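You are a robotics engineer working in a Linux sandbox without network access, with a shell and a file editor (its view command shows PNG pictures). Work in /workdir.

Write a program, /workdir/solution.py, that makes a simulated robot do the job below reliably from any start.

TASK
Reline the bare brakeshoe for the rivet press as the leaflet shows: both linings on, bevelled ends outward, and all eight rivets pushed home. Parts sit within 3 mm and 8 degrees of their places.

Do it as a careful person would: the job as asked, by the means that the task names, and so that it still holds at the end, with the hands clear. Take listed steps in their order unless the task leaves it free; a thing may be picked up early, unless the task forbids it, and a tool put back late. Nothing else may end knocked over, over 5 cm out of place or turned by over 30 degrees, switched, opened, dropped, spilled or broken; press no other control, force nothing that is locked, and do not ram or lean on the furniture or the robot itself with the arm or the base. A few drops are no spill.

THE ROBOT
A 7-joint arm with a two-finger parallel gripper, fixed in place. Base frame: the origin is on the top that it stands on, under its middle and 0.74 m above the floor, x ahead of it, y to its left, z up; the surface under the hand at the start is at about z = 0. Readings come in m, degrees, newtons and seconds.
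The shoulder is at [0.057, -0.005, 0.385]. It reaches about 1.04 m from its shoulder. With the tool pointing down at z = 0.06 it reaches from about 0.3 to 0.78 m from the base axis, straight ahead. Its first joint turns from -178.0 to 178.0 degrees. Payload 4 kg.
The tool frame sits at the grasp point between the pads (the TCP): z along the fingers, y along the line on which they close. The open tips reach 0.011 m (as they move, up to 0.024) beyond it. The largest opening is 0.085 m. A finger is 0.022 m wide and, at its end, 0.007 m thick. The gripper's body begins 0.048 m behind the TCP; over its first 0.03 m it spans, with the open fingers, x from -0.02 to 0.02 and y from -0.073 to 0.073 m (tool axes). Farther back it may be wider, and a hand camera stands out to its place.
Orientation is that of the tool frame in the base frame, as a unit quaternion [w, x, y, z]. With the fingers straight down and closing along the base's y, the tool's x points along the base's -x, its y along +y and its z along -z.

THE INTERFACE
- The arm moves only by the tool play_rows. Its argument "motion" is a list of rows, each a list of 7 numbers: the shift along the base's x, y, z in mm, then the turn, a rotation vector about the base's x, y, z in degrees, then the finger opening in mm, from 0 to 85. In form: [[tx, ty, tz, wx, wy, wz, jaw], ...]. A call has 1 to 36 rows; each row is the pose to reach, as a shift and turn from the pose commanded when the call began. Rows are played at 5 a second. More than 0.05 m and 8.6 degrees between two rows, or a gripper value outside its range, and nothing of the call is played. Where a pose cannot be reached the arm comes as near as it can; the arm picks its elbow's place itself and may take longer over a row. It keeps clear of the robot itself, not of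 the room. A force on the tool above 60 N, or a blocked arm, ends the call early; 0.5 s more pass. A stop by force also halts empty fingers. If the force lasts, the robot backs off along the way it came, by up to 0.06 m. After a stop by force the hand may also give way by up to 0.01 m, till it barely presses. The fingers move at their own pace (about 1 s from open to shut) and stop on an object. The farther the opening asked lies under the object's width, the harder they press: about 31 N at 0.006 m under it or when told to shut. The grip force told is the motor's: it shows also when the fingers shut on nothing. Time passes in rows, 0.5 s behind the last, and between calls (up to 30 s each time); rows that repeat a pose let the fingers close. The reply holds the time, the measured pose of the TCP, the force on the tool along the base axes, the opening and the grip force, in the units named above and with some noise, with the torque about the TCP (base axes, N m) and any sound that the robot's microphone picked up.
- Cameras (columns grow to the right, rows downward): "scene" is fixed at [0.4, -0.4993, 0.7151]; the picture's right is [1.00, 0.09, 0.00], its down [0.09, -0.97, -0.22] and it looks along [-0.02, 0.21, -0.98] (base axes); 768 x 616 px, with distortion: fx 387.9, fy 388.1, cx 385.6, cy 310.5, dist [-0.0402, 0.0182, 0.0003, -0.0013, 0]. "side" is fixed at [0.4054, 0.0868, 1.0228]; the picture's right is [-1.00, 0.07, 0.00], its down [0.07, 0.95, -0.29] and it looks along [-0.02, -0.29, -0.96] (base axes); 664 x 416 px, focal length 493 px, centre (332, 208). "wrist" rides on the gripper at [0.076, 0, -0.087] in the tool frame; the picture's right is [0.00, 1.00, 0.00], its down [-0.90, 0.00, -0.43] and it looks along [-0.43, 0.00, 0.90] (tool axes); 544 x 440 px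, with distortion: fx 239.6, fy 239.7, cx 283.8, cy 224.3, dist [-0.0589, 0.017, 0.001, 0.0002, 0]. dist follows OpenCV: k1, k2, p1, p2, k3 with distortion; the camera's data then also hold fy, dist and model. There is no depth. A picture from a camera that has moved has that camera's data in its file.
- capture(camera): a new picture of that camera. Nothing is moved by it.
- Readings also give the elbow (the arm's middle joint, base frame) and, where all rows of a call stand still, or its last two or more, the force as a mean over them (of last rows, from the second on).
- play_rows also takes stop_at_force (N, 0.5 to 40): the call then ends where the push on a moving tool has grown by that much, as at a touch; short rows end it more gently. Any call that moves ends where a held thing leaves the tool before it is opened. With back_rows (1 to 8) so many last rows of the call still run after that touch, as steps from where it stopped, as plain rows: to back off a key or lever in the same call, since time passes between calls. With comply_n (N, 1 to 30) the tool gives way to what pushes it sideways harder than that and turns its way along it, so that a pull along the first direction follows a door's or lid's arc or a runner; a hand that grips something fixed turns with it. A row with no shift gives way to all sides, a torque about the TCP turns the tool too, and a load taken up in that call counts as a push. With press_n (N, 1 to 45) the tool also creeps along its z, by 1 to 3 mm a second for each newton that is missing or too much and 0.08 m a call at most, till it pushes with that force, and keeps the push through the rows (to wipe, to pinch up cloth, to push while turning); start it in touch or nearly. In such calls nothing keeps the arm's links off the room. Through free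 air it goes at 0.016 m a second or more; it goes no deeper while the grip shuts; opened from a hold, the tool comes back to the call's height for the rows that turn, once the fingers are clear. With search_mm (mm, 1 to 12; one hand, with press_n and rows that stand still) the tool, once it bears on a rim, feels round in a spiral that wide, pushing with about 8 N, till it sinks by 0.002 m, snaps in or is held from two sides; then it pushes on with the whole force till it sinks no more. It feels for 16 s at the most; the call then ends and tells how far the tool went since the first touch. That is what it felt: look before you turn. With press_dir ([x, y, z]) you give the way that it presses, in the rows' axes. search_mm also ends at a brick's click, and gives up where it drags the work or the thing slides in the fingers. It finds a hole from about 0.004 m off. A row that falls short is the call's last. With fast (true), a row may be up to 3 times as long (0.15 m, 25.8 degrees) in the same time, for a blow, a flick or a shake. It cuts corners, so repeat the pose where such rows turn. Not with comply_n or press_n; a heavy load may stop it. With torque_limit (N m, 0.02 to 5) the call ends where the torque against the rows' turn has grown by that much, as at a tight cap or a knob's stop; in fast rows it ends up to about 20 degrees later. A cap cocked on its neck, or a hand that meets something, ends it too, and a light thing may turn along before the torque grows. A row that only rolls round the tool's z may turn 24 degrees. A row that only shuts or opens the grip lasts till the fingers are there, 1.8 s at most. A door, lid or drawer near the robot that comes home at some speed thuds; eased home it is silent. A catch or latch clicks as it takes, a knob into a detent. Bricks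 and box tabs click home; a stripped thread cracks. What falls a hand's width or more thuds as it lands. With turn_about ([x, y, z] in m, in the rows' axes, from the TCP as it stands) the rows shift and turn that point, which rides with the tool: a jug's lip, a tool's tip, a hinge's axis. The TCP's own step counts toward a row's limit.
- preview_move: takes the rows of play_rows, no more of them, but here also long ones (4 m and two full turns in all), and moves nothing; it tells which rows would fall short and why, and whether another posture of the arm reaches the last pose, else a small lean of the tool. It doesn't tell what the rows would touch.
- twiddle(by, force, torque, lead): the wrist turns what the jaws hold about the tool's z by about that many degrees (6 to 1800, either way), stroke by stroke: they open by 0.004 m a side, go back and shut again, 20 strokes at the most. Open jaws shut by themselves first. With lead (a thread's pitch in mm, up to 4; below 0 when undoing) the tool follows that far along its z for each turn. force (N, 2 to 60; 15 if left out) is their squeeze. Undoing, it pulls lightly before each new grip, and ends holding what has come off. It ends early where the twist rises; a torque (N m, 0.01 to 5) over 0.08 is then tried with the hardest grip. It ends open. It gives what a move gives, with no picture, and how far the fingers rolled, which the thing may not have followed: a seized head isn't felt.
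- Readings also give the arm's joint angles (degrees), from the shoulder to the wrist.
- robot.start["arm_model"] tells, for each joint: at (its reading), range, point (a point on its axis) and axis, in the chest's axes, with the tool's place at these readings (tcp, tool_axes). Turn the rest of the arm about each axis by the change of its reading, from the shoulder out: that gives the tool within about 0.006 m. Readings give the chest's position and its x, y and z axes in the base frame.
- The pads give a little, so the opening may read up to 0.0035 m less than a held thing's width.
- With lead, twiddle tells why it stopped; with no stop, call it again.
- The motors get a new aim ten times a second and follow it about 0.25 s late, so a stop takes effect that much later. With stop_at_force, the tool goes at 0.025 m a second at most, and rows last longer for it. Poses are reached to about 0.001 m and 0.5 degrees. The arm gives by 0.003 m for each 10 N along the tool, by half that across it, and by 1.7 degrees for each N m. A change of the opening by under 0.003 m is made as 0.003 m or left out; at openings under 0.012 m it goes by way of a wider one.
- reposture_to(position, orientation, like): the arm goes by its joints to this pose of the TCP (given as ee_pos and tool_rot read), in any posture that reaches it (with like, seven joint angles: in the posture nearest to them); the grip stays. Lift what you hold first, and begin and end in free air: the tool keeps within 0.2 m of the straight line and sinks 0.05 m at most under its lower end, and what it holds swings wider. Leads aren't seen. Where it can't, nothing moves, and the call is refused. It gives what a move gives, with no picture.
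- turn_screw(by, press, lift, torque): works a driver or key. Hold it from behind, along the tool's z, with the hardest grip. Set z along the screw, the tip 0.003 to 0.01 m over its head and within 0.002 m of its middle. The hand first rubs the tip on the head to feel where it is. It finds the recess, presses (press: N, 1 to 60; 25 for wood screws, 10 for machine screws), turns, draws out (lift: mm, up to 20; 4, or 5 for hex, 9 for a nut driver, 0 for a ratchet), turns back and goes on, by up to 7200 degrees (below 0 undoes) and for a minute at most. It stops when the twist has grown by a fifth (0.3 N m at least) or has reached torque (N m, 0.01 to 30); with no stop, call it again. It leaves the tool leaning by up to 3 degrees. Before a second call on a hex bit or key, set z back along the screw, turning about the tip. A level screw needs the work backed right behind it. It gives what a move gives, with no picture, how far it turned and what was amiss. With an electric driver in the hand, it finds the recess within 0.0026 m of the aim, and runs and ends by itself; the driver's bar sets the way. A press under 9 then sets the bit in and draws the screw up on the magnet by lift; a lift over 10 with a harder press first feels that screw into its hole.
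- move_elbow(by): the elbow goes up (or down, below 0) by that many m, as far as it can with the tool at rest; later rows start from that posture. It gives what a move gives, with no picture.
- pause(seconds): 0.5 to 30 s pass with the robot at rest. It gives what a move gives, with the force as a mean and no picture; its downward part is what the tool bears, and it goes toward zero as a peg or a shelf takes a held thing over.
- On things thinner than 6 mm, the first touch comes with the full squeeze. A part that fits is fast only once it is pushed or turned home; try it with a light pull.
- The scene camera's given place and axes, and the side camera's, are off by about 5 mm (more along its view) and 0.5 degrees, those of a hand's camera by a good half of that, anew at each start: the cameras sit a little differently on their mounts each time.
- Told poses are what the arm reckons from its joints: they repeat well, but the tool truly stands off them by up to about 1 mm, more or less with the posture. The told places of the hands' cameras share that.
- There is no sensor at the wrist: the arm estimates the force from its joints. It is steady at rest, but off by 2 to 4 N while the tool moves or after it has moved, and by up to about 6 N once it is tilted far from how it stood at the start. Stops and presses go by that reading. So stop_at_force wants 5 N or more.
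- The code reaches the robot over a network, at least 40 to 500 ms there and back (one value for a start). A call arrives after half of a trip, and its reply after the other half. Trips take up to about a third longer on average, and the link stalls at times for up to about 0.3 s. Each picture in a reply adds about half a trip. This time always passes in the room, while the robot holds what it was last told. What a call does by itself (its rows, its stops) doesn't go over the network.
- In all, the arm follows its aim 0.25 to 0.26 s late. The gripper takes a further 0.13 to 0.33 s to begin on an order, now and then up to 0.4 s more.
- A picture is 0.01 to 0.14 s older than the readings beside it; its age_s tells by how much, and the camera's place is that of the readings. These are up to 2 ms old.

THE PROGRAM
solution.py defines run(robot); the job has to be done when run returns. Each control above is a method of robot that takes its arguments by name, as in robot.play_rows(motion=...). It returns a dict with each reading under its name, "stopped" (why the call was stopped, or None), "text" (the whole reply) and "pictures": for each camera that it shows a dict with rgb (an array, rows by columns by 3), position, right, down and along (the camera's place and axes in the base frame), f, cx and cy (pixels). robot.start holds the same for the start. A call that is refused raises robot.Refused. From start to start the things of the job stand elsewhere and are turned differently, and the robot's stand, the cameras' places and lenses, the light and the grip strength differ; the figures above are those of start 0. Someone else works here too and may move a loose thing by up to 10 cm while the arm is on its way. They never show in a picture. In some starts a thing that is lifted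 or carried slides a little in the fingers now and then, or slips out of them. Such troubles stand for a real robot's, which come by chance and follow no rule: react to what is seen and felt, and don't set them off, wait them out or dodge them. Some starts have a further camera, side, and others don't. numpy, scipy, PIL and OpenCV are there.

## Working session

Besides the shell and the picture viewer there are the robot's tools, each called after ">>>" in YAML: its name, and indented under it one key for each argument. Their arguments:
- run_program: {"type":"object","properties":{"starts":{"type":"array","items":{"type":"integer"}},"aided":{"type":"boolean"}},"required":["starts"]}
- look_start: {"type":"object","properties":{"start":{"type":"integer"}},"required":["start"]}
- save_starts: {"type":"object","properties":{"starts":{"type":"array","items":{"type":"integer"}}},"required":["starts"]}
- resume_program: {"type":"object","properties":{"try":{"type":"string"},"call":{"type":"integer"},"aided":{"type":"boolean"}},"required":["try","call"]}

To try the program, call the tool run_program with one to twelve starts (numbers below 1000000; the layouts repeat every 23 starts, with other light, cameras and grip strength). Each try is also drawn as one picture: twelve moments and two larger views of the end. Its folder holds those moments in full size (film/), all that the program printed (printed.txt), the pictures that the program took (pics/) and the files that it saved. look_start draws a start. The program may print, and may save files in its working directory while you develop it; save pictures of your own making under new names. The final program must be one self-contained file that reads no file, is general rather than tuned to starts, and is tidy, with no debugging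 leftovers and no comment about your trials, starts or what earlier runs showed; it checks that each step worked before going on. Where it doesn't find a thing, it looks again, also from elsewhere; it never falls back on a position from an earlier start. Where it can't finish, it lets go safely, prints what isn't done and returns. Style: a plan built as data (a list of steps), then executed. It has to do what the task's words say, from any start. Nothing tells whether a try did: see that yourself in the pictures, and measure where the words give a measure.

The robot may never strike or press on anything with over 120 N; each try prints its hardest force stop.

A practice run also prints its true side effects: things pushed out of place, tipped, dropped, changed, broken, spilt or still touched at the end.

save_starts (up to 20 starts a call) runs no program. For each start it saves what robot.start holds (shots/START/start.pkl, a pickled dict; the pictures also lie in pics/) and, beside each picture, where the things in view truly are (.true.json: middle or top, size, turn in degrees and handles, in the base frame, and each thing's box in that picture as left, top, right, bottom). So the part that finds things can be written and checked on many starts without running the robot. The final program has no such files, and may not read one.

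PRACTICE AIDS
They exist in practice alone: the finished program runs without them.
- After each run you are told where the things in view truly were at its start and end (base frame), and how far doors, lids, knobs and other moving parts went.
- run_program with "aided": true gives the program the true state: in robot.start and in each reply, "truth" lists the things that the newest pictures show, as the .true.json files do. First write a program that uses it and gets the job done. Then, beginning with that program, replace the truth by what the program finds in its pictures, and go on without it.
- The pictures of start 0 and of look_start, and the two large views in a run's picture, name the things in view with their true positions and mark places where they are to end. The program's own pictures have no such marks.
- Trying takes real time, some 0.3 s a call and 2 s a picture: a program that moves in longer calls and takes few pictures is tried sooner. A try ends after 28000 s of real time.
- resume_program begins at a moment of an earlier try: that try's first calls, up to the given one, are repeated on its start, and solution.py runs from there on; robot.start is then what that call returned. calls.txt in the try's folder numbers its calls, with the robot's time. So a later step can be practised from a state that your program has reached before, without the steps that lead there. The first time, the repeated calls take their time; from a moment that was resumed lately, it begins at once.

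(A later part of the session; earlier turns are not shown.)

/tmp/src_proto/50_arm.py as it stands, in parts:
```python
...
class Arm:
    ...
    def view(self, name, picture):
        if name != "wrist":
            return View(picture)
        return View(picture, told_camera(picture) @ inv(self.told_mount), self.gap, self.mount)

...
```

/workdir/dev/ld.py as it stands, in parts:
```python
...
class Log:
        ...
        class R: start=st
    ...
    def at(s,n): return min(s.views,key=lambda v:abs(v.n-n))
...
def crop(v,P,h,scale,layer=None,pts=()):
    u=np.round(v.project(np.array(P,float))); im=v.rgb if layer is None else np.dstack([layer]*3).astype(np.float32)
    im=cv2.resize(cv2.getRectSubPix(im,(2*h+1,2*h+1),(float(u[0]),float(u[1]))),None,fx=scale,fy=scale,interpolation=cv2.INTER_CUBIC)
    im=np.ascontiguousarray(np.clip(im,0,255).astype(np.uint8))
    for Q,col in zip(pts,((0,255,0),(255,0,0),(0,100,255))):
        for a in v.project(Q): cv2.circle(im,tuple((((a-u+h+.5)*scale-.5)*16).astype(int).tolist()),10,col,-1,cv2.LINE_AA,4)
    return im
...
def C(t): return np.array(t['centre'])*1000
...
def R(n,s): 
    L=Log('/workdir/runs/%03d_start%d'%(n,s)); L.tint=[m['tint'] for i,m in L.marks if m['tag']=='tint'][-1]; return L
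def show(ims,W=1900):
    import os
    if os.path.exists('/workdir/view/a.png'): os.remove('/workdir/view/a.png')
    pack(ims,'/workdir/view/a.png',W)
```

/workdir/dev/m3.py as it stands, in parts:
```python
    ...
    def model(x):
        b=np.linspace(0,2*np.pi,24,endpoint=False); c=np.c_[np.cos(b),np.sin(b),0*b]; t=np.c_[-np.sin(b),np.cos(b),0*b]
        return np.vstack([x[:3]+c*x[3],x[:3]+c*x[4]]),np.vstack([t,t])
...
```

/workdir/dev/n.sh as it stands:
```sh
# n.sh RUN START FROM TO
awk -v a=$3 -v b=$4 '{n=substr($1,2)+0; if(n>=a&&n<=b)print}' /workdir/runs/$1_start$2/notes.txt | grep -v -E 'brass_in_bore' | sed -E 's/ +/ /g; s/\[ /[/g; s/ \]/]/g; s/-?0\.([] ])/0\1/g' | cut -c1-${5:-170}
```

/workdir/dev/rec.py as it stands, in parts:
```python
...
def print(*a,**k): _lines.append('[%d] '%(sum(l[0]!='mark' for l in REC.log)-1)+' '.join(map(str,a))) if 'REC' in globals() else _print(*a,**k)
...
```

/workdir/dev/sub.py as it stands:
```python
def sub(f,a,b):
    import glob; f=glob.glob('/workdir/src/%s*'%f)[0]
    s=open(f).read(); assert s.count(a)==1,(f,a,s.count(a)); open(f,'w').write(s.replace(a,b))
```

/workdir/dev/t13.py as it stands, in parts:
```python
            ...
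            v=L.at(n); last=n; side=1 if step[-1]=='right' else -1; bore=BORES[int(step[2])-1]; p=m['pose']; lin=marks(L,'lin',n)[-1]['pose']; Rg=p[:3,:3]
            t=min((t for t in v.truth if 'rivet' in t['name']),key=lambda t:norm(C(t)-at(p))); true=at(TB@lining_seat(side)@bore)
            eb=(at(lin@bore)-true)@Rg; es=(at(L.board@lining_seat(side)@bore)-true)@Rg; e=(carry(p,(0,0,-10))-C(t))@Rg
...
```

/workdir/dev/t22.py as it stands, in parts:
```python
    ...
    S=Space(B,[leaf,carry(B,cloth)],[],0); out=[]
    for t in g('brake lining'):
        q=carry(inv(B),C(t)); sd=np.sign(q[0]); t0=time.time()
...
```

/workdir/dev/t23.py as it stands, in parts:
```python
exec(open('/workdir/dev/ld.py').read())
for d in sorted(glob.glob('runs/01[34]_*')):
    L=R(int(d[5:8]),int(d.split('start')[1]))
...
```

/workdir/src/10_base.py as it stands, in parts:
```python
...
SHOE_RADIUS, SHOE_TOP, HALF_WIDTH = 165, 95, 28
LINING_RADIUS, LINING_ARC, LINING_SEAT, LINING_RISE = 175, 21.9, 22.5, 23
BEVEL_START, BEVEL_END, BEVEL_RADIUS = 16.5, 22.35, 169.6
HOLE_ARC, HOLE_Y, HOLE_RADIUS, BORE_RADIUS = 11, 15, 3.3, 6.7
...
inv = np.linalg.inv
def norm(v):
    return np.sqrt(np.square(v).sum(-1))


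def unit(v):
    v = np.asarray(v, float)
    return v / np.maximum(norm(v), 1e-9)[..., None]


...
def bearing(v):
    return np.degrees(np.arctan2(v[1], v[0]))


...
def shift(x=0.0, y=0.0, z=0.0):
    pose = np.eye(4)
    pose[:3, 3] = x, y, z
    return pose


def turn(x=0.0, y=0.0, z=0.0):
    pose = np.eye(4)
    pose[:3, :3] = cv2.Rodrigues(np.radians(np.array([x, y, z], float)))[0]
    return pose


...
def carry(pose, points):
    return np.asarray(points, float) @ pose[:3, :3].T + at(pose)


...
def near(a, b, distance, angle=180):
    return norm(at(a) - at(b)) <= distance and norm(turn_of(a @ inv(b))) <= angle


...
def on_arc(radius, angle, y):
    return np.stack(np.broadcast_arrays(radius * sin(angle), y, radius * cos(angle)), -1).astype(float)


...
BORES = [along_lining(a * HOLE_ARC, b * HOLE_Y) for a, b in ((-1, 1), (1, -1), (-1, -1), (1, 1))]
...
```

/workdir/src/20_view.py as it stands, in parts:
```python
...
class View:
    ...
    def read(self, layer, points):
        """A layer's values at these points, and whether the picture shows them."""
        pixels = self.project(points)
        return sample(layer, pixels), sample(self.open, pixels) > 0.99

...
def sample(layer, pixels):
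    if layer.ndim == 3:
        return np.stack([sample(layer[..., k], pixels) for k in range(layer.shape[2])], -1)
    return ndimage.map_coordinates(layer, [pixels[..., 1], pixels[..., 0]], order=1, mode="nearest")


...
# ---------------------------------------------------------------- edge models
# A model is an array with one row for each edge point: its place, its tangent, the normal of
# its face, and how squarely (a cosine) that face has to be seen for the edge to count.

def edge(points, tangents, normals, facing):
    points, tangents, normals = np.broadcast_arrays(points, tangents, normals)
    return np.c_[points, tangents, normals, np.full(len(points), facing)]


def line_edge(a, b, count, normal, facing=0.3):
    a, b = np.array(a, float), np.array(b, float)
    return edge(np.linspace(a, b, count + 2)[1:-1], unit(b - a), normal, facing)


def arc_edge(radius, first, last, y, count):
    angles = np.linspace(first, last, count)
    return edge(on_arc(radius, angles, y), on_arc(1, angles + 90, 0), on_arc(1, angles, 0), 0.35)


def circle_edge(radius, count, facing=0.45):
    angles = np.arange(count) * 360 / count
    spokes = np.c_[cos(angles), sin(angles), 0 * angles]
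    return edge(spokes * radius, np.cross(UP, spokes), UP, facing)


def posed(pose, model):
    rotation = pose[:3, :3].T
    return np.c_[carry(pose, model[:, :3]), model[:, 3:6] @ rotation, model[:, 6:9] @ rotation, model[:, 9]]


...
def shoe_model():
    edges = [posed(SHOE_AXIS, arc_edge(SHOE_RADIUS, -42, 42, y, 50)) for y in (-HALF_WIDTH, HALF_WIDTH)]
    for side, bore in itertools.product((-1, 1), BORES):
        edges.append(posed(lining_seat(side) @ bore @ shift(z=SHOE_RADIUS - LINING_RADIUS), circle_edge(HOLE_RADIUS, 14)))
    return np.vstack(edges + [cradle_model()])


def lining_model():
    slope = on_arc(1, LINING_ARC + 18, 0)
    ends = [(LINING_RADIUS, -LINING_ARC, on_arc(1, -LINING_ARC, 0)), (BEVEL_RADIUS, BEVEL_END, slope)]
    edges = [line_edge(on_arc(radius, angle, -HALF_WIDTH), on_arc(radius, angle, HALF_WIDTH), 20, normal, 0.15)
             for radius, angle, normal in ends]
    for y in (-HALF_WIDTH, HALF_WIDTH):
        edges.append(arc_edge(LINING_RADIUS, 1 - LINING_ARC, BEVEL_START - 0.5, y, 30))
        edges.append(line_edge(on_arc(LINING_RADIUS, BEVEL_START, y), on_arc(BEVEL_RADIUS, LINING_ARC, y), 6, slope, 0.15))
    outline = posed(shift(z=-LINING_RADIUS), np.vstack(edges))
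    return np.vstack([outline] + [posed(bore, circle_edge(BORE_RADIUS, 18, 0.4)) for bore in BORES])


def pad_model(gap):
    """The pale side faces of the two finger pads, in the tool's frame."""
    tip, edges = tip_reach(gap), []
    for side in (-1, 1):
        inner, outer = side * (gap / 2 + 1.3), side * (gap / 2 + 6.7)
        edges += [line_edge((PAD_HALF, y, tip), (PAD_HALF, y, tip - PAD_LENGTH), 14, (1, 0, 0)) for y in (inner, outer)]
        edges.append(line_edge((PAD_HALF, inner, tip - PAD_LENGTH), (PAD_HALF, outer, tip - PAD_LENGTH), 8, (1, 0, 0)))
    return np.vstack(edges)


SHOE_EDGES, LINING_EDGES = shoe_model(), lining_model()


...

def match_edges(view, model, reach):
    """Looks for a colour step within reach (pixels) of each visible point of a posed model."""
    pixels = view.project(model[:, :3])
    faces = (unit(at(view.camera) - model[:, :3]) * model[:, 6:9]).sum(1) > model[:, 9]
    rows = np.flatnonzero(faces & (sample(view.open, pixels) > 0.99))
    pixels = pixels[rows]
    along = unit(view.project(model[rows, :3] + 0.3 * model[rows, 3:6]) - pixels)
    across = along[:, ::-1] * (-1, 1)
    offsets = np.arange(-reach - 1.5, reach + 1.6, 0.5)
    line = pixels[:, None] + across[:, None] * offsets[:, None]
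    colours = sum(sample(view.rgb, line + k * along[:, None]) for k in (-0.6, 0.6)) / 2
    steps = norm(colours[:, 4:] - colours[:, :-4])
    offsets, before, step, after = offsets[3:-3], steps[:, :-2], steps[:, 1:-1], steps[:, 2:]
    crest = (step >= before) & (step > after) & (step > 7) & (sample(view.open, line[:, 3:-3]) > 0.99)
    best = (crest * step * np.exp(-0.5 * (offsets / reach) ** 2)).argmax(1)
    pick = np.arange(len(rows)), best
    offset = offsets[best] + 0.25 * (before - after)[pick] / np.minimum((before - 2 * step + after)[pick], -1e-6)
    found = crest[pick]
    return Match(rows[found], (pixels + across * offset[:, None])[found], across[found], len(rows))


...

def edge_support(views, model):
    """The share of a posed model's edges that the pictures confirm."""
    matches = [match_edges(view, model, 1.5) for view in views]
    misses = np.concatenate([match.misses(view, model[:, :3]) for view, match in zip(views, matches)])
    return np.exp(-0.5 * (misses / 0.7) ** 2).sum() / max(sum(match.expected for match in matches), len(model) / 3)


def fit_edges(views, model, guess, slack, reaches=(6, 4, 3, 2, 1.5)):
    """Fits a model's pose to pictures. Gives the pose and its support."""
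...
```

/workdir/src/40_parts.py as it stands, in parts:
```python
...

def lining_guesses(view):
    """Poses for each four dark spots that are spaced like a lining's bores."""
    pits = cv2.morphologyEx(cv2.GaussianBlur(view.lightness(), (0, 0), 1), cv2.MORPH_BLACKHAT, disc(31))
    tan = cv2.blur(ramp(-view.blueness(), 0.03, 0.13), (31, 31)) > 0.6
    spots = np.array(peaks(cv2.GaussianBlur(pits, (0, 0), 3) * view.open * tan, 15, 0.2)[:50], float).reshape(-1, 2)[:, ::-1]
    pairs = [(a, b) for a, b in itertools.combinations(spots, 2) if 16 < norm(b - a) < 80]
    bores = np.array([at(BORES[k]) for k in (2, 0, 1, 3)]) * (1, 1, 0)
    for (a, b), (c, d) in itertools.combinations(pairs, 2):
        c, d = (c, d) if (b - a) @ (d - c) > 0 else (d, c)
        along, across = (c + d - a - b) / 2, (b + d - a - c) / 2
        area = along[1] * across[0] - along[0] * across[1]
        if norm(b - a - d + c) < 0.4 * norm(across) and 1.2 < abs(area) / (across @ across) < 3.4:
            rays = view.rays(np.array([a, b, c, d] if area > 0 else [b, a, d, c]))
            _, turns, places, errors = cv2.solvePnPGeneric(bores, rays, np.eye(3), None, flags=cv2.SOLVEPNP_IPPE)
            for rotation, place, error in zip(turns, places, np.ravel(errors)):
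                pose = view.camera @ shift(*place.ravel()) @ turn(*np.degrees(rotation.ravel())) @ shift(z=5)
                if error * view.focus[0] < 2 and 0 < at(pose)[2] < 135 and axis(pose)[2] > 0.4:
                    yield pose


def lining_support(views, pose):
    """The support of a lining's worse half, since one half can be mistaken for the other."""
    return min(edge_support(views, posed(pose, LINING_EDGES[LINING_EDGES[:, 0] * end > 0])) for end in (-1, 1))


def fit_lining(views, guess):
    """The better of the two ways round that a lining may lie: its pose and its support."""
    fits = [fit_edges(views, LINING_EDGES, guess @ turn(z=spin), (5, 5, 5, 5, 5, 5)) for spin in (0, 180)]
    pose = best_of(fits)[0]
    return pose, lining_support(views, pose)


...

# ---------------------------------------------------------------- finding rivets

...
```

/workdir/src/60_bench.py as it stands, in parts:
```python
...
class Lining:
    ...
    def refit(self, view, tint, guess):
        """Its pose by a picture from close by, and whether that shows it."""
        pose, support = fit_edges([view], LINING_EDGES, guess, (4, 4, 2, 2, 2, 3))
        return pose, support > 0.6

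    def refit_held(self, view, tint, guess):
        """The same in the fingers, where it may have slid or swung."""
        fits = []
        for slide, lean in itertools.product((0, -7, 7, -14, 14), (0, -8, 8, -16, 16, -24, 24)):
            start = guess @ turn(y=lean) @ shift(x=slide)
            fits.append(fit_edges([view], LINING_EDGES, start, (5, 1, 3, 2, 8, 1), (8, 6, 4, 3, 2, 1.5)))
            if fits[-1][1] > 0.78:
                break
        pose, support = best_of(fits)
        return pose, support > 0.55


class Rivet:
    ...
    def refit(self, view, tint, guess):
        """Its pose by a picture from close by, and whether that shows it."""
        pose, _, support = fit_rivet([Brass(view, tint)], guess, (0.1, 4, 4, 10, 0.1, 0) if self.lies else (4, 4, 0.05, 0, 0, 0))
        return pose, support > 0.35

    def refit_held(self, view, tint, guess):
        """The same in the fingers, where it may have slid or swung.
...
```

View /workdir/view/a.png

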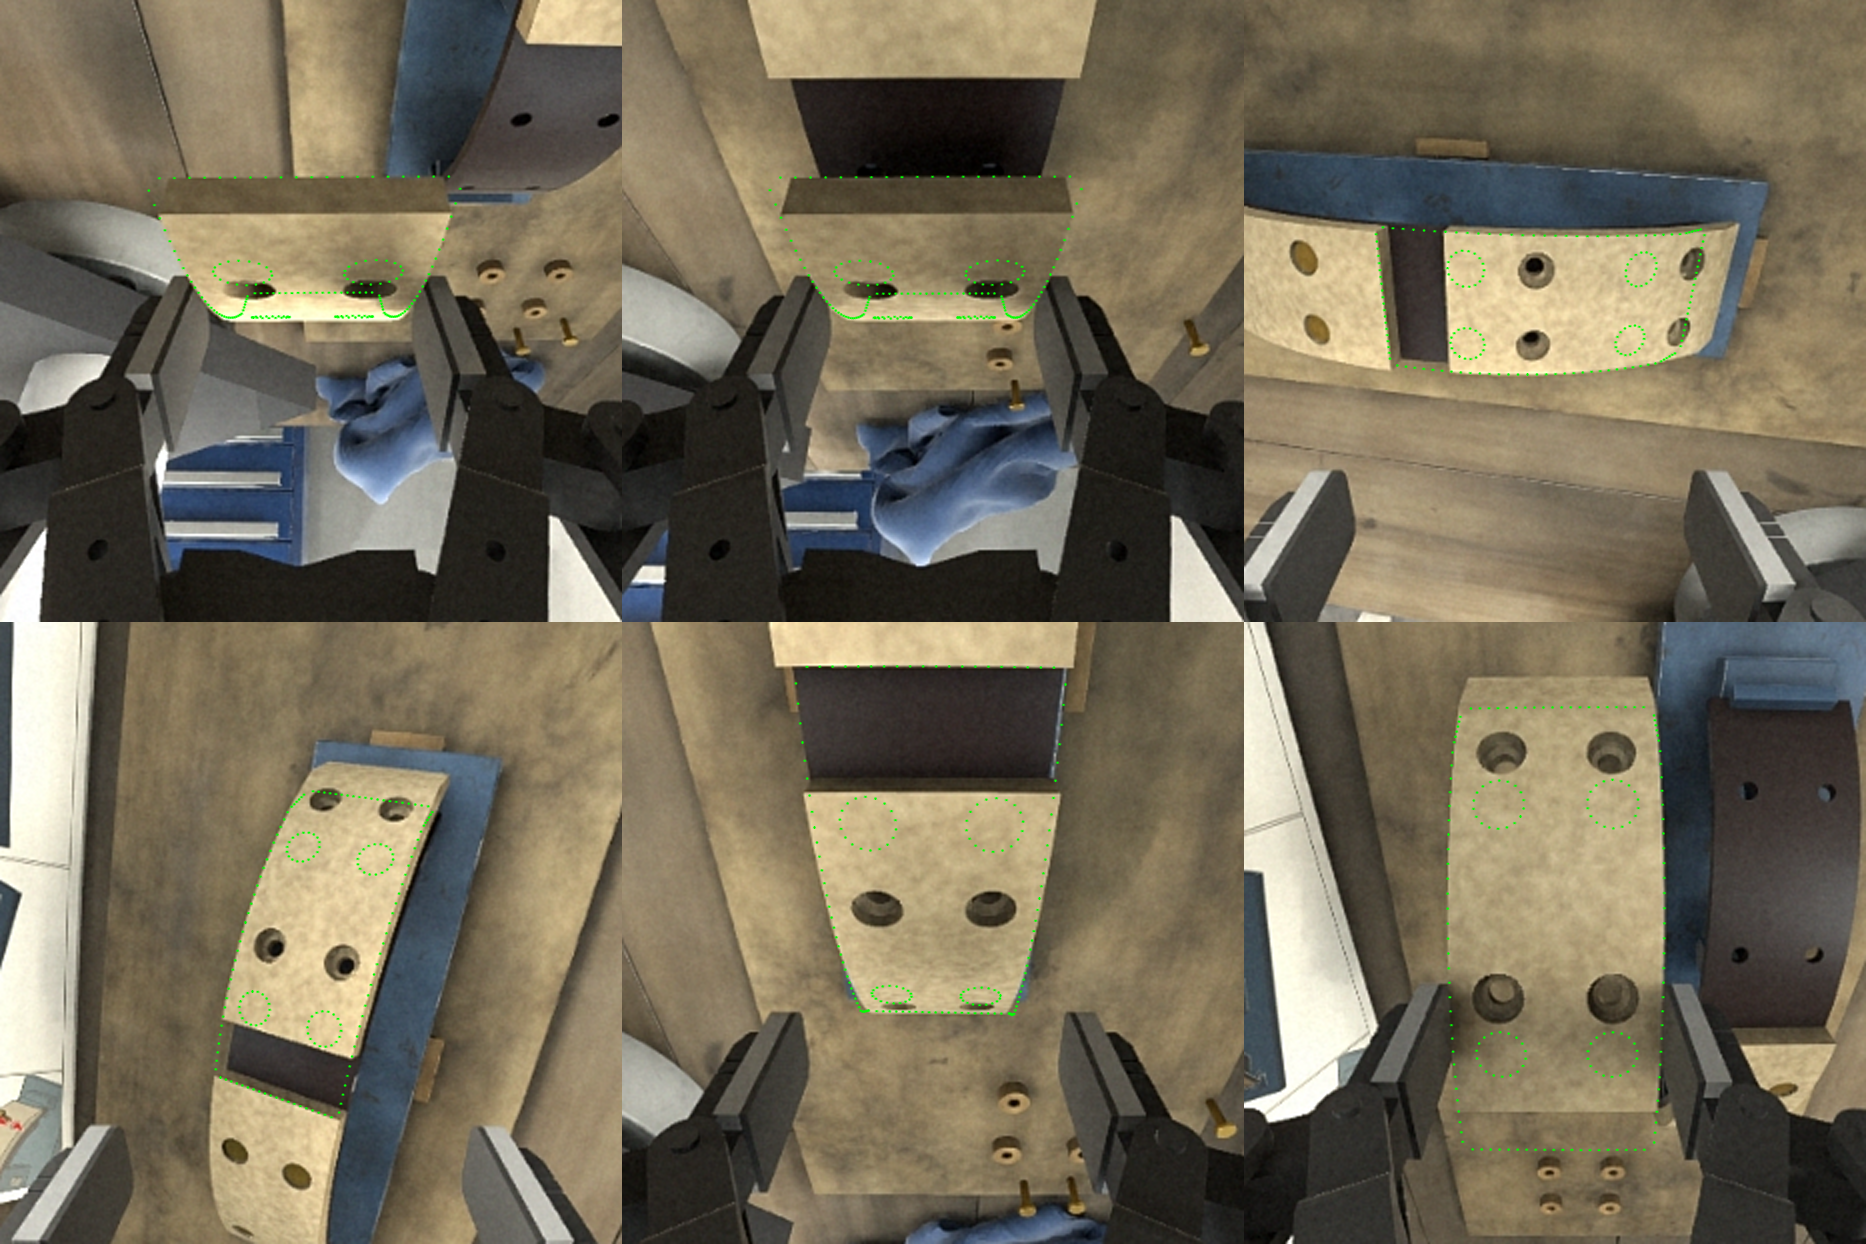

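```bash
cd /workdir && sh dev/n.sh 024 60 184 195 150; sh dev/n.sh 024 61 250 260 150; sh dev/n.sh 024 67 72 146 150;  cat > dev/t24.py <<'E'
exec(open('/workdir/dev/ld.py').read())
ims=[]
for s,n in ((60,194),(61,259),(67,91),(67,119),(64,163),(68,117)):
    L=R(24,s)
    v=L.at(n); m=[m for i,m in L.marks if m['tag'] in('lin',) + ('riv',)*(s==68) and i>=v.n][0]
    ims.append(crop(v,at(m['pose']),155,2,pts=[carry(m['pose'],LINING_EDGES[:,:3] if s!=68 else Rivet.hull)]))
show(ims)
E
OMP_NUM_THREADS=1 python dev/t24.py
```

```text
[184] fetch>choose rivet at [236.7 152.7 33.5] tilt 0 cost 2.1 lam 22 w12 stop None j [33. 50 0 124. 75. 23. 13.]
[187] refit>fit_rivet [-0.2 -0.4 0] [0 0 0] gain 375 sup 0.95
[189] pick_up>touch False left 0.1
[190] pick_up>grip 0 gap 12.0
[194] inspect_load>refit_held [-0.5 0.1 0] [-0.5 0 0] True
[194] confirm_lining>fit_edges [-2.5 -2.6 1.9] [0.1 0.3 -0.1] sup 0.69
[194] insert rivet 1 right: the lining is not where it was
[252] refit>fit_rivet [0.5 -0.8 0] [0 0 0] gain 379 sup 1.06
[254] pick_up>touch False left 0.0
[255] pick_up>grip 0 gap 12.3
[259] inspect_load>refit_held [0.1 0 0] [1.1 0 0] True
[259] confirm_lining>fit_edges [-2.6 2.4 2.] [-0.2 0.3 0.2] sup 0.67
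[259] insert rivet 3 right: the lining is not where it was
[74] refit>fit_rivet [-1.1 0 0] [0 0 0] gain 406 sup 1.03
[76] pick_up>touch False left 0.1
[77] pick_up>grip 0 gap 12.4
[81] inspect_load>refit_held [0.1 0.4 0] [0.5 0 0] True
[81] confirm_lining>fit_edges [0.4 0.4 -0.1] [-0.1 0 0] sup 0.97
[83] insert_rivet>touch False left 0.0
[85] == STEP push rivet 1 left t=149
[88] push_rivet>touch True left 10.7
[91] confirm_lining>fit_edges [-0.3 -0.2 0.1] [0 0.1 0] sup 0.92
[91] push rivet 1 left: the rivet is not home
[105] recover>survey [-45. -15.]: r[-235 171 34]0 r[-255 36 34]0 r[-320 49 34]1 l[264 -34 35]0 r[226 120 34]0 r[307 160 34]0 r[317 78 34]0 r[363 137 2
[106] travel>raise_elbow [136. 57. 58. 130 -47. 18. -95.] [125. 48. 40 130 19. 13. -160]
[112] check_side>fit_lining [0 -0.2 0.1] [0 0.1 0.1] sup 0.92
[112] confirm_shoe>fit_edges [0 -0.4 0] [0 0 0.1] sup 0.75
[112] check_side>misfit 0.81 0.18
[112] == STEP push rivet 1 left t=201
[113] travel>raise_elbow [29. 33. -43. 122. 51. 39. 33.] [55. 26. -8. 123. 22. 27. 61.]
[116] push_rivet>touch True left 10.6
[119] confirm_lining>fit_edges [0.2 -0.3 0.1] [-0.2 0 -0.1] sup 0.95
[119] push rivet 1 left: the rivet is not home
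[132] recover>survey [-46. -15.]: r[-234 170 34]0 r[-255 36 34]0 r[-320 49 34]1 l[264 -34 35]0 r[226 120 34]0 r[307 160 34]0 r[317 78 34]0 r[363 137 2
[133] travel>raise_elbow [136. 57. 58. 130 -46. 18. -97.] [125. 47. 39. 130 23. 13. -166.]
[139] check_side>fit_lining [0 -0.3 0.2] [0.1 0.1 0] sup 0.92
[139] confirm_shoe>fit_edges [0 -0.4 0] [0 0 0] sup 0.76
[139] check_side>misfit 0.79 0.27
[139] == STEP push rivet 1 left t=256
[140] travel>raise_elbow [23. 37. -54. 122. 58. 45. 26.] [41. 28. -27. 122. 39. 32. 44.]
[143] push_rivet>touch True left 10.3
[146] confirm_lining>fit_edges [-0.1 -0.4 0.3] [-0.1 -0.2 0] sup 0.81
[146] == STEP insert rivet 2 left t=271
```

View /workdir/view/a.png

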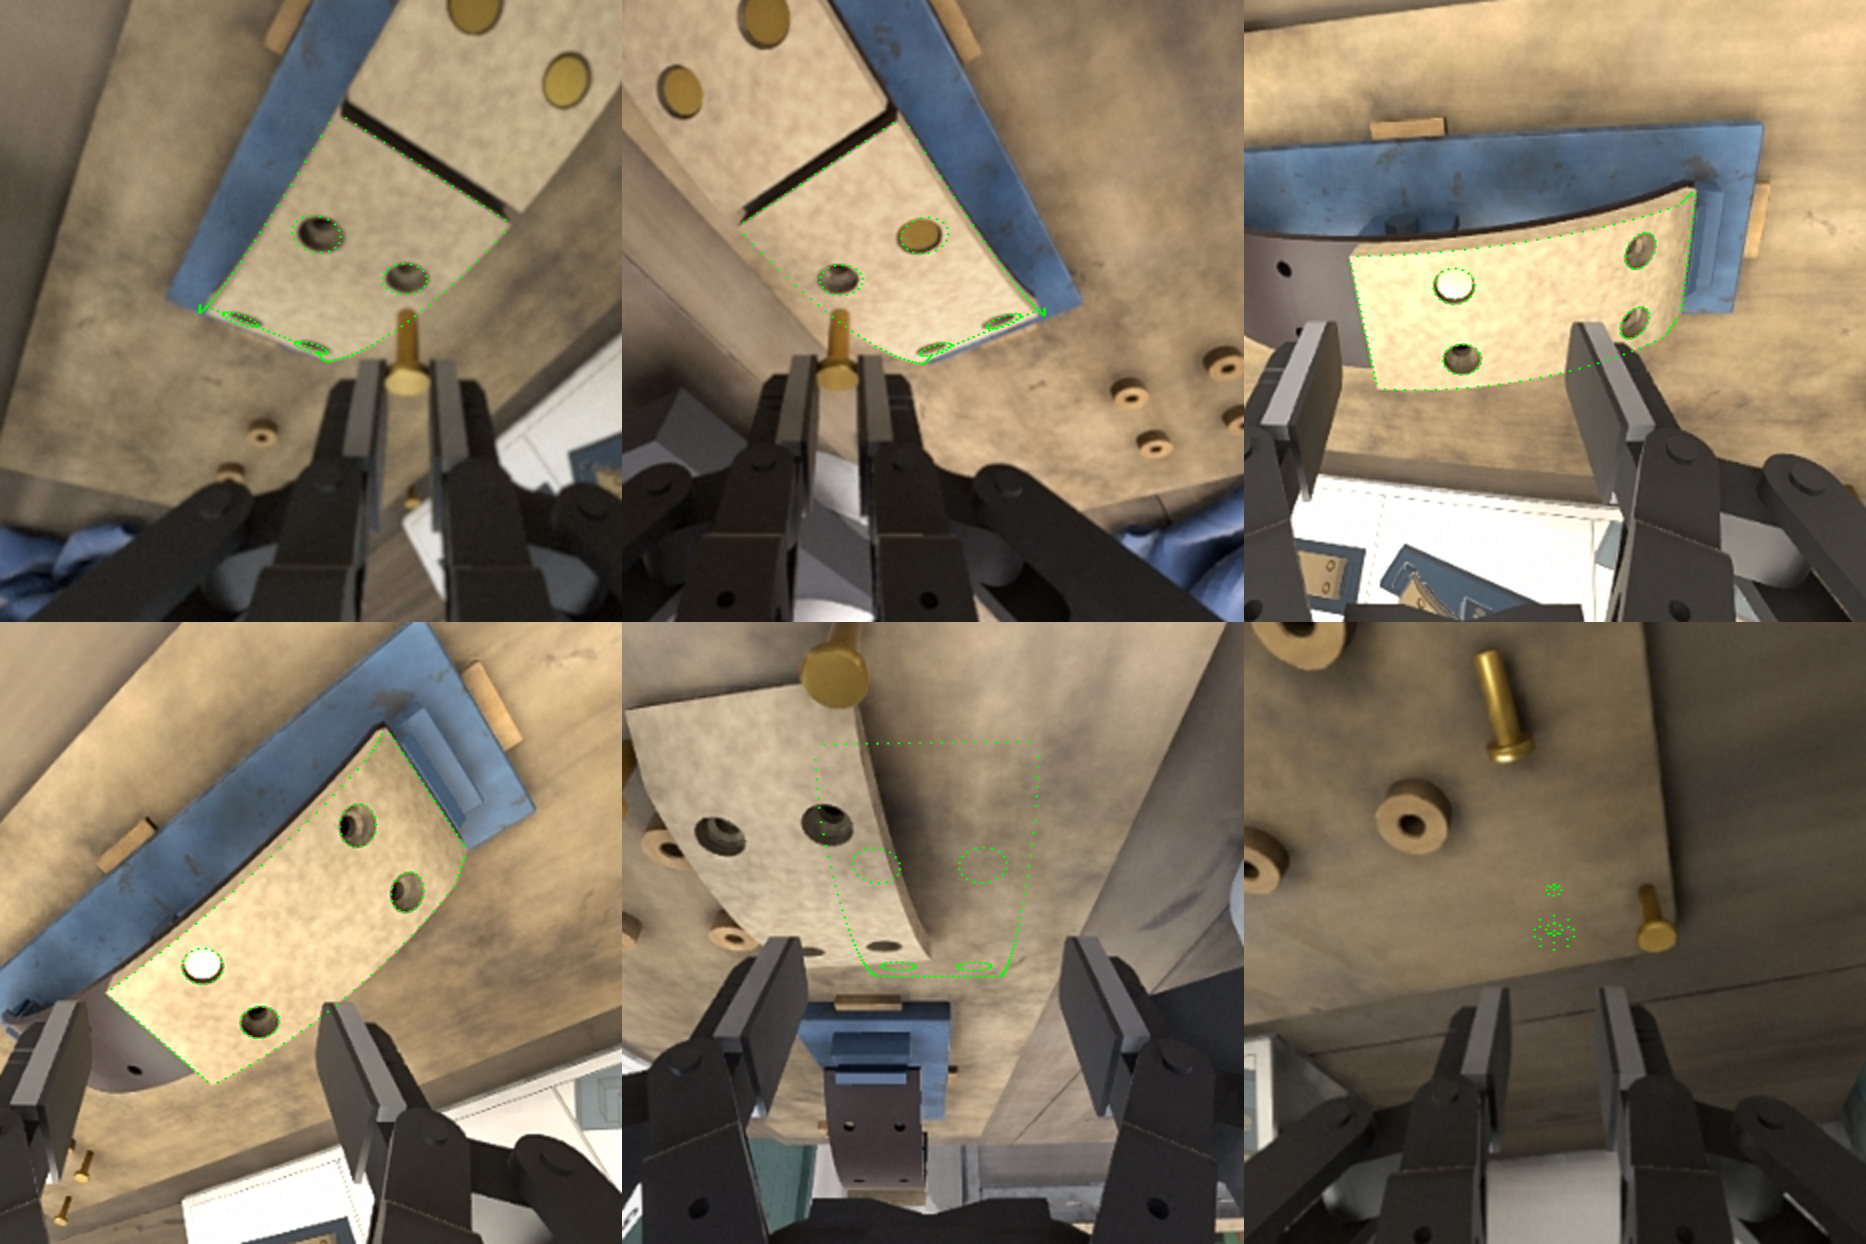

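```bash
cd /workdir && cp -r src src_024 && python - <<'E'
exec(open('dev/sub.py').read())
sub(20,'''# A model is an array with one row for each edge point: its place, its tangent, the normal of
# its face, and how squarely (a cosine) that face has to be seen for the edge to count.

def edge(points, tangents, normals, facing):
    points, tangents, normals = np.broadcast_arrays(points, tangents, normals)
    return np.c_[points, tangents, normals, np.full(len(points), facing)]


def line_edge(a, b, count, normal, facing=0.3):
    a, b = np.array(a, float), np.array(b, float)
    return edge(np.linspace(a, b, count + 2)[1:-1], unit(b - a), normal, facing)


def arc_edge(radius, first, last, y, count):
    angles = np.linspace(first, last, count)
    return edge(on_arc(radius, angles, y), on_arc(1, angles + 90, 0), on_arc(1, angles, 0), 0.35)
''','''# A model is an array with one row for each edge point: its place, its tangent, the normal of its face,
# the normal of the narrow flank below it, and how squarely (a cosine) the face has to be seen for the
# edge to count. Where a flank is only just in view, its upper edge is lost beside its lower one.

def edge(points, tangents, normals, facing, flank=(0, 0, 0)):
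    return np.c_[np.hstack(np.broadcast_arrays(points, tangents, normals, flank)), np.full(len(points), facing)]


def line_edge(a, b, count, normal, facing=0.3, flank=(0, 0, 0)):
    a, b = np.array(a, float), np.array(b, float)
    return edge(np.linspace(a, b, count + 2)[1:-1], unit(b - a), normal, facing, flank)


def arc_edge(radius, angles, y, normal=None, facing=0.35, flank=(0, 0, 0)):
    normal = on_arc(1, angles, 0) if normal is None else normal
    return edge(on_arc(radius, angles, y), on_arc(1, angles + 90, 0), normal, facing, flank)
''')
sub(20,'''    rotation = pose[:3, :3].T
    return np.c_[carry(pose, model[:, :3]), model[:, 3:6] @ rotation, model[:, 6:9] @ rotation, model[:, 9]]
''','''    directions = model[:, 3:12].reshape(-1, 3) @ pose[:3, :3].T
    return np.c_[carry(pose, model[:, :3]), directions.reshape(-1, 9), model[:, 12]]
''')
sub(20,'arc_edge(SHOE_RADIUS, -42, 42, y, 50)','arc_edge(SHOE_RADIUS, np.linspace(-42, 42, 50), y)')
s=open('src/20_view.py').read()
a=s.index('def lining_model'); b=s.index('def pad_model')
s=s[:a]+'''def lining_outline():
    slope, edges = on_arc(1, LINING_ARC + 18, 0), []
    square_end, thin_end = on_arc(1, -LINING_ARC - 90, 0), on_arc(1, LINING_ARC + 90, 0)
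    for radius, angle, *face in ((LINING_RADIUS, -LINING_ARC, on_arc(1, -LINING_ARC, 0), 0.15, square_end),
                                 (SHOE_RADIUS, -LINING_ARC, square_end, 0.4),
                                 (BEVEL_RADIUS, BEVEL_END, slope, 0.15, thin_end),
                                 (SHOE_RADIUS, BEVEL_END, thin_end, 0)):
        edges.append(line_edge(on_arc(radius, angle, -HALF_WIDTH), on_arc(radius, angle, HALF_WIDTH), 20, *face))
    for y in (-HALF_WIDTH, HALF_WIDTH):
        flank = (0, np.sign(y), 0)
        bevel = on_arc(LINING_RADIUS, BEVEL_START, y), on_arc(BEVEL_RADIUS, LINING_ARC, y)
        edges += [arc_edge(LINING_RADIUS, np.linspace(1 - LINING_ARC, BEVEL_START - 0.5, 30), y, flank=flank),
                  arc_edge(SHOE_RADIUS, np.linspace(1 - LINING_ARC, LINING_ARC - 1, 30), y, flank, 0),
                  line_edge(*bevel, 6, slope, 0.15, flank)]
    return posed(shift(z=-LINING_RADIUS), np.vstack(edges))


'''+s[b:]
s=s.replace('''SHOE_EDGES, LINING_EDGES = shoe_model(), lining_model()
''','''SHOE_EDGES = shoe_model()
BORE_EDGES = np.vstack([posed(bore, circle_edge(BORE_RADIUS, 18, 0.25)) for bore in BORES])
LINING_EDGES = np.r_[lining_outline(), BORE_EDGES]
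''')
s=s.replace('''    faces = (unit(at(view.camera) - model[:, :3]) * model[:, 6:9]).sum(1) > model[:, 9]
    rows = np.flatnonzero(faces & (sample(view.open, pixels) > 0.99))
''','''    to_camera = unit(at(view.camera) - model[:, :3])
    face, flank = (to_camera * model[:, 6:9]).sum(1), (to_camera * model[:, 9:12]).sum(1)
    rows = np.flatnonzero((face > model[:, 12]) & ((flank <= 0) | (flank > 0.4)) & (sample(view.open, pixels) > 0.99))
''')
open('src/20_view.py','w').write(s)
E
cat > dev/t25.py <<'E'
# re-evaluate every logged lining fit
exec(open('/workdir/dev/ld.py').read())
from multiprocessing import Pool
def one(d):
    L=R(int(d[5:8]),int(d.split('start')[1])); out=[]
    for n,m in L.marks:
        if m['tag']!='lin': continue
        v=[v for v in L.views if v.n<=n]; g=m['guess']; who=m['who']; vs=v[-1:]
        if who=='refit': p=Lining(g).refit(v[-1],None,g)[0]
        elif who=='refit_held': p=Lining(g).refit_held(v[-1],None,g)[0]
        elif who=='confirm_lining': p=fit_edges(vs,LINING_EDGES,g,(3, 3, 1.5, 0.5, 0.5, 1), (5, 4, 3, 2, 1.5))[0]
        elif who=='check_side': vs=v[-2:]; p=fit_lining(vs,g)[0]
        else: continue
        T=[t for t in vs[-1].truth if t['name']=='brake lining']
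        if not T: continue
        t=min(T,key=lambda t:norm(C(t)-at(g)))
        e=[carry(inv(q),C(t))-(0,0,-11.5) for q in (m['pose'],p)]
        def sup(M):
            M=posed(p,M); k=sum(match_edges(x,M,1.5).expected for x in vs); return edge_support(vs,M),k
        out.append((d[5:],n,who,e[0],e[1],sup(LINING_EDGES),sup(BORE_EDGES),lining_support(vs,p)))
    return out
with Pool(4) as P: res=sum(P.map(one,sorted(glob.glob('runs/01[34]_*')+glob.glob('runs/024_*'))),[])
pickle.dump(res,open('/tmp/res.pkl','wb'))
for who in ('refit','refit_held','confirm_lining','check_side'):
    r=[x for x in res if x[2]==who]; good=[x for x in r if norm(x[4])<3]; og=[x for x in r if norm(x[3])<3]
    print(who,len(r),'old ok',len(og),np.mean([x[3] for x in og],0),np.std([x[3] for x in og],0),'new ok',len(good),np.mean([x[4] for x in good],0),np.std([x[4] for x in good],0))
    print('   good: all',np.percentile([x[5][0] for x in good],[0,2,10,50]),'bores',np.percentile([x[6][0] for x in good],[0,2,10,50]),'n',np.percentile([x[6][1] for x in good],[0,2,10,50]),'ls',np.percentile([x[7] for x in good],[0,2,10,50]))
    for x in r:
        if norm(x[4])>=3 and x[5][0]>.3: print('   bad',x[0],x[1],x[4],'%.2f %.2f %d %.2f'%(x[5][0],*x[6],x[7]))
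E
nproc; time OMP_NUM_THREADS=1 python dev/t25.py
```

```text
2
refit 63 old ok 56 [-0.09 -0.03 -0.07] [0.57 0.44 0.38] new ok 56 [-0.07 -0.03 -0.06] [0.53 0.44 0.38]
   good: all [0.87 0.88 0.92 0.95] bores [0.82 0.83 0.88 0.93] n [36.  36.  67.5 72. ] ls [0.   0.   0.87 0.94]
   bad 014_start27 222 [-118.54   -0.16  -42.42] 0.49 0.18 72 0.40
   bad 024_start59 278 [-118.21    0.97  -34.9 ] 0.53 0.35 72 0.48
   bad 024_start59 375 [19.75  0.42 -2.78] 0.52 0.40 72 0.51
   bad 024_start59 399 [-23.72  -0.81  -2.09] 0.50 0.49 36 0.00
   bad 024_start59 424 [23.75  0.73 -2.93] 0.63 0.45 72 0.56
   bad 024_start64 163 [11.58 36.79 -1.45] 0.33 0.30 36 0.08
refit_held 102 old ok 99 [ 0.13  0.03 -0.21] [0.63 0.49 0.5 ] new ok 100 [ 0.11  0.04 -0.21] [0.59 0.49 0.49]
   good: all [0.55 0.57 0.81 0.92] bores [0.78 0.82 0.89 0.94] n [36. 36. 36. 72.] ls [0.   0.   0.   0.89]
   bad 013_start43 166 [ 4.03  0.22 -0.9 ] 0.63 0.53 72 0.57
   bad 024_start59 432 [14.95  1.1  -0.84] 0.54 0.38 72 0.45
confirm_lining 397 old ok 393 [ 0.21 -0.19 -0.1 ] [0.62 0.56 0.45] new ok 397 [ 0.18 -0.21 -0.04] [0.58 0.53 0.42]
   good: all [0.64 0.72 0.84 0.92] bores [0.67 0.74 0.82 0.9 ] n [36. 36. 54. 72.] ls [0.02 0.1  0.72 0.89]
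check_side 114 old ok 106 [ 0.35 -0.01  0.28] [0.48 0.57 0.42] new ok 104 [ 0.36 -0.01  0.25] [0.48 0.56 0.42]
   good: all [0.82 0.82 0.85 0.91] bores [0.74 0.78 0.81 0.88] n [144. 144. 144. 144.] ls [0.78 0.8  0.84 0.89]
   bad 014_start27 246 [116.36  -0.23 -41.55] 0.48 0.23 144 0.45
   bad 014_start30 71 [ 0.61 -5.69  3.36] 0.57 0.46 144 0.53
   bad 014_start30 92 [ 0.22 -2.45  4.9 ] 0.55 0.50 144 0.55
   bad 024_start46 100 [ 12.14 -87.24 -55.8 ] 0.38 0.18 144 0.32
   bad 024_start46 129 [ 13.5  -90.16 -54.75] 0.38 0.18 144 0.31
   bad 024_start59 321 [115.64   5.4  -41.23] 0.46 0.19 144 0.41
   bad 024_start59 349 [-24.26  -0.86  -1.9 ] 0.68 0.49 144 0.63
   bad 024_start59 370 [-19.63  -0.66  -1.74] 0.68 0.48 144 0.67
   bad 024_start59 395 [-24.    -0.61  -2.66] 0.70 0.52 144 0.66
   bad 024_start59 419 [-23.74  -0.64  -2.35] 0.67 0.51 144 0.66
real	0m15.262s
user	0m26.880s
sys	0m2.486s
```

```bash
cd /workdir && python - <<'E'
exec(open('dev/sub.py').read())
sub(20,'def match_edges(view, model, reach):','def match_edges(view, model, reach, contrast=7):')
sub(20,'(step > 7)','(step > contrast)')
sub(20,'def edge_support(views, model):','def edge_support(views, model, contrast=7):')
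sub(20,'match_edges(view, model, 1.5) for','match_edges(view, model, 1.5, contrast) for')
s=open('src/40_parts.py').read()
a=s.index('def lining_support'); b=s.index('# ---------------------------------------------------------------- finding rivets')
s=s[:a]+'''def fit_lining(views, guess, slack, reaches=(6, 4, 3, 2, 1.5)):
    """A lining's pose and its support. Its sides match anywhere along its arc, so the bores have to match too."""
    pose, support = fit_edges(views, LINING_EDGES, guess, slack, reaches)
    return pose, min(support, edge_support(views, posed(pose, BORE_EDGES), contrast=20))


def fit_either_way(views, guess):
    """The better of the two ways round that a lining may lie: its pose and its support."""
    fits = [fit_lining(views, guess @ turn(z=spin), (5, 5, 5, 5, 5, 5)) for spin in (0, 180)]
    return max(fits, key=lambda fit: edge_support(views, posed(fit[0], LINING_EDGES)))


def find_linings(views, hints=()):
    """The poses of the linings that lie face up in these pictures. Hints are poses at which one is expected."""
    def rough_poses():
        for view in views:
            for guess in lining_guesses(view):
                for start in (guess, shift(*at(guess)) @ turn(z=bearing(guess[:3, 0]))):
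                    if not any(near(start, pose, 40) and support > 0.75 for pose, support in fits):
                        pose, support = fit_lining([view], start, (8, 8, 12, 10, 10, 6), (8, 6, 4, 3, 2))
                        if support > 0.4:
                            yield pose

    fits, found = [], []
    for pose in itertools.chain(hints, rough_poses()):
        fits.append(fit_either_way(views, pose))
    for pose, support in sorted(fits, key=lambda fit: -fit[1]):
        if support > LINING_SEEN and not any(near(pose, other, 40) for other in found):
            found.append(pose)
    return found


'''+s[b:]
s=s.replace('''def lining_guesses(view):''','''LINING_SEEN = 0.55


def lining_guesses(view):''')
open('src/40_parts.py','w').write(s)
sub(60,'''        pose, support = fit_edges([view], LINING_EDGES, guess, (4, 4, 2, 2, 2, 3))
        return pose, support > 0.6''','''        pose, support = fit_lining([view], guess, (4, 4, 2, 2, 2, 3))
        return pose, support > LINING_SEEN''')
sub(60,'fit_edges([view], LINING_EDGES, start, (5,','fit_lining([view], start, (5,')
sub(60,'return pose, support > 0.55','return pose, support > LINING_SEEN')
s=open('dev/t25.py').read()
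s=s.replace("p=fit_lining(vs,g)[0]","p=min(find_linings(vs,[g]),key=lambda p:norm(at(p)-at(g)),default=g)").replace("sup(BORE_EDGES),lining_support(vs,p)","sup(BORE_EDGES),edge_support(vs,posed(p,BORE_EDGES),20)").replace("norm(C(t)-at(g))","norm(C(t)-at(p))")
s=s.replace("if norm(x[4])>=3 and x[5][0]>.3:","if norm(x[4])>=3 and x[5][0]>.3 or norm(x[4])<3 and min(x[5][0],x[7])<.68:")
open('dev/t25.py','w').write(s)
E
time OMP_NUM_THREADS=1 python dev/t25.py
```

```text
refit 63 old ok 56 [-0.09 -0.03 -0.07] [0.57 0.44 0.38] new ok 56 [-0.07 -0.03 -0.06] [0.53 0.44 0.38]
   good: all [0.87 0.88 0.92 0.95] bores [0.82 0.83 0.88 0.93] n [36.  36.  67.5 72. ] ls [0.82 0.83 0.88 0.93]
   bad 014_start27 222 [-118.54   -0.16  -42.42] 0.49 0.18 72 0.10
   bad 024_start59 278 [-118.21    0.97  -34.9 ] 0.53 0.35 72 0.15
   bad 024_start59 375 [19.75  0.42 -2.78] 0.52 0.40 72 0.13
   bad 024_start59 399 [-23.72  -0.81  -2.09] 0.50 0.49 36 0.15
   bad 024_start59 424 [23.75  0.73 -2.93] 0.63 0.45 72 0.15
   bad 024_start64 163 [11.58 36.79 -1.45] 0.33 0.30 36 0.06
refit_held 102 old ok 99 [ 0.13  0.03 -0.21] [0.63 0.49 0.5 ] new ok 101 [ 0.11  0.04 -0.21] [0.59 0.49 0.49]
   good: all [0.55 0.57 0.8  0.92] bores [0.78 0.82 0.89 0.94] n [36. 36. 36. 72.] ls [0.78 0.82 0.89 0.94]
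   bad 013_start43 163 [ 0.4  -0.64 -0.17] 0.62 0.97 36 0.97
   bad 013_start43 166 [ 0.28  0.18 -0.32] 0.62 0.98 36 0.98
   bad 014_start27 256 [-0.49 -0.36  0.24] 0.58 0.98 36 0.98
   bad 014_start27 259 [ 0.32 -0.12 -0.02] 0.57 0.99 36 0.99
   bad 024_start55 167 [ 0.39  0.36 -0.32] 0.61 0.96 36 0.96
   bad 024_start55 170 [ 0.46  0.25 -0.12] 0.61 0.96 36 0.96
   bad 024_start59 432 [ -0.26  -0.24 -11.71] 0.41 0.48 72 0.24
   bad 024_start60 169 [ 1.2   0.53 -0.29] 0.55 0.94 36 0.94
   bad 024_start60 172 [ 0.78 -0.4   1.11] 0.56 0.97 36 0.97
confirm_lining 397 old ok 393 [ 0.21 -0.19 -0.1 ] [0.62 0.56 0.45] new ok 397 [ 0.18 -0.21 -0.04] [0.58 0.53 0.42]
   good: all [0.64 0.72 0.84 0.92] bores [0.67 0.74 0.82 0.9 ] n [36. 36. 54. 72.] ls [0.67 0.73 0.81 0.9 ]
   bad 013_start25 160 [-1.85 -0.39 -1.25] 0.81 0.67 44 0.67
   bad 014_start28 231 [ 0.6   0.68 -0.07] 0.64 0.74 39 0.74
   bad 024_start55 146 [-0.5  -0.59 -0.38] 0.78 0.74 72 0.67
check_side 114 old ok 106 [ 0.35 -0.01  0.28] [0.48 0.57 0.42] new ok 112 [0.31 0.02 0.23] [0.51 0.55 0.44]
   good: all [0.82 0.82 0.86 0.91] bores [0.74 0.78 0.81 0.88] n [144. 144. 144. 144.] ls [0.74 0.78 0.81 0.88]
   bad 014_start27 246 [-116.47    0.12  -48.34] 0.35 0.20 144 0.11
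   bad 024_start59 321 [-115.73   -0.03  -48.12] 0.35 0.24 144 0.10
real	0m54.224s
user	1m42.680s
sys	0m2.169s
```

```bash
cd /workdir && cat > dev/t24.py <<'E'
exec(open('/workdir/dev/ld.py').read())
ims=[]
for r,s,n in ((24,60,169),(14,27,256),(13,43,163),(24,55,167),(24,59,336),(24,59,339)):
    L=R(r,s)
    v=L.at(n); m=[m for i,m in L.marks if m['tag']=='lin' and i>=v.n][0]
    p=Lining(0).refit_held(v,None,m['guess'])[0]; M=posed(p,LINING_EDGES); mt=match_edges(v,M,1.5); ex=match_edges(v,M,6,-1)
    ims.append(crop(v,at(p),125,2,pts=[M[mt.rows,:3],M[np.setdiff1d(ex.rows,mt.rows),:3]]))
show(ims,1600)
E
OMP_NUM_THREADS=1 python dev/t24.py
```

```text
(no output)
```

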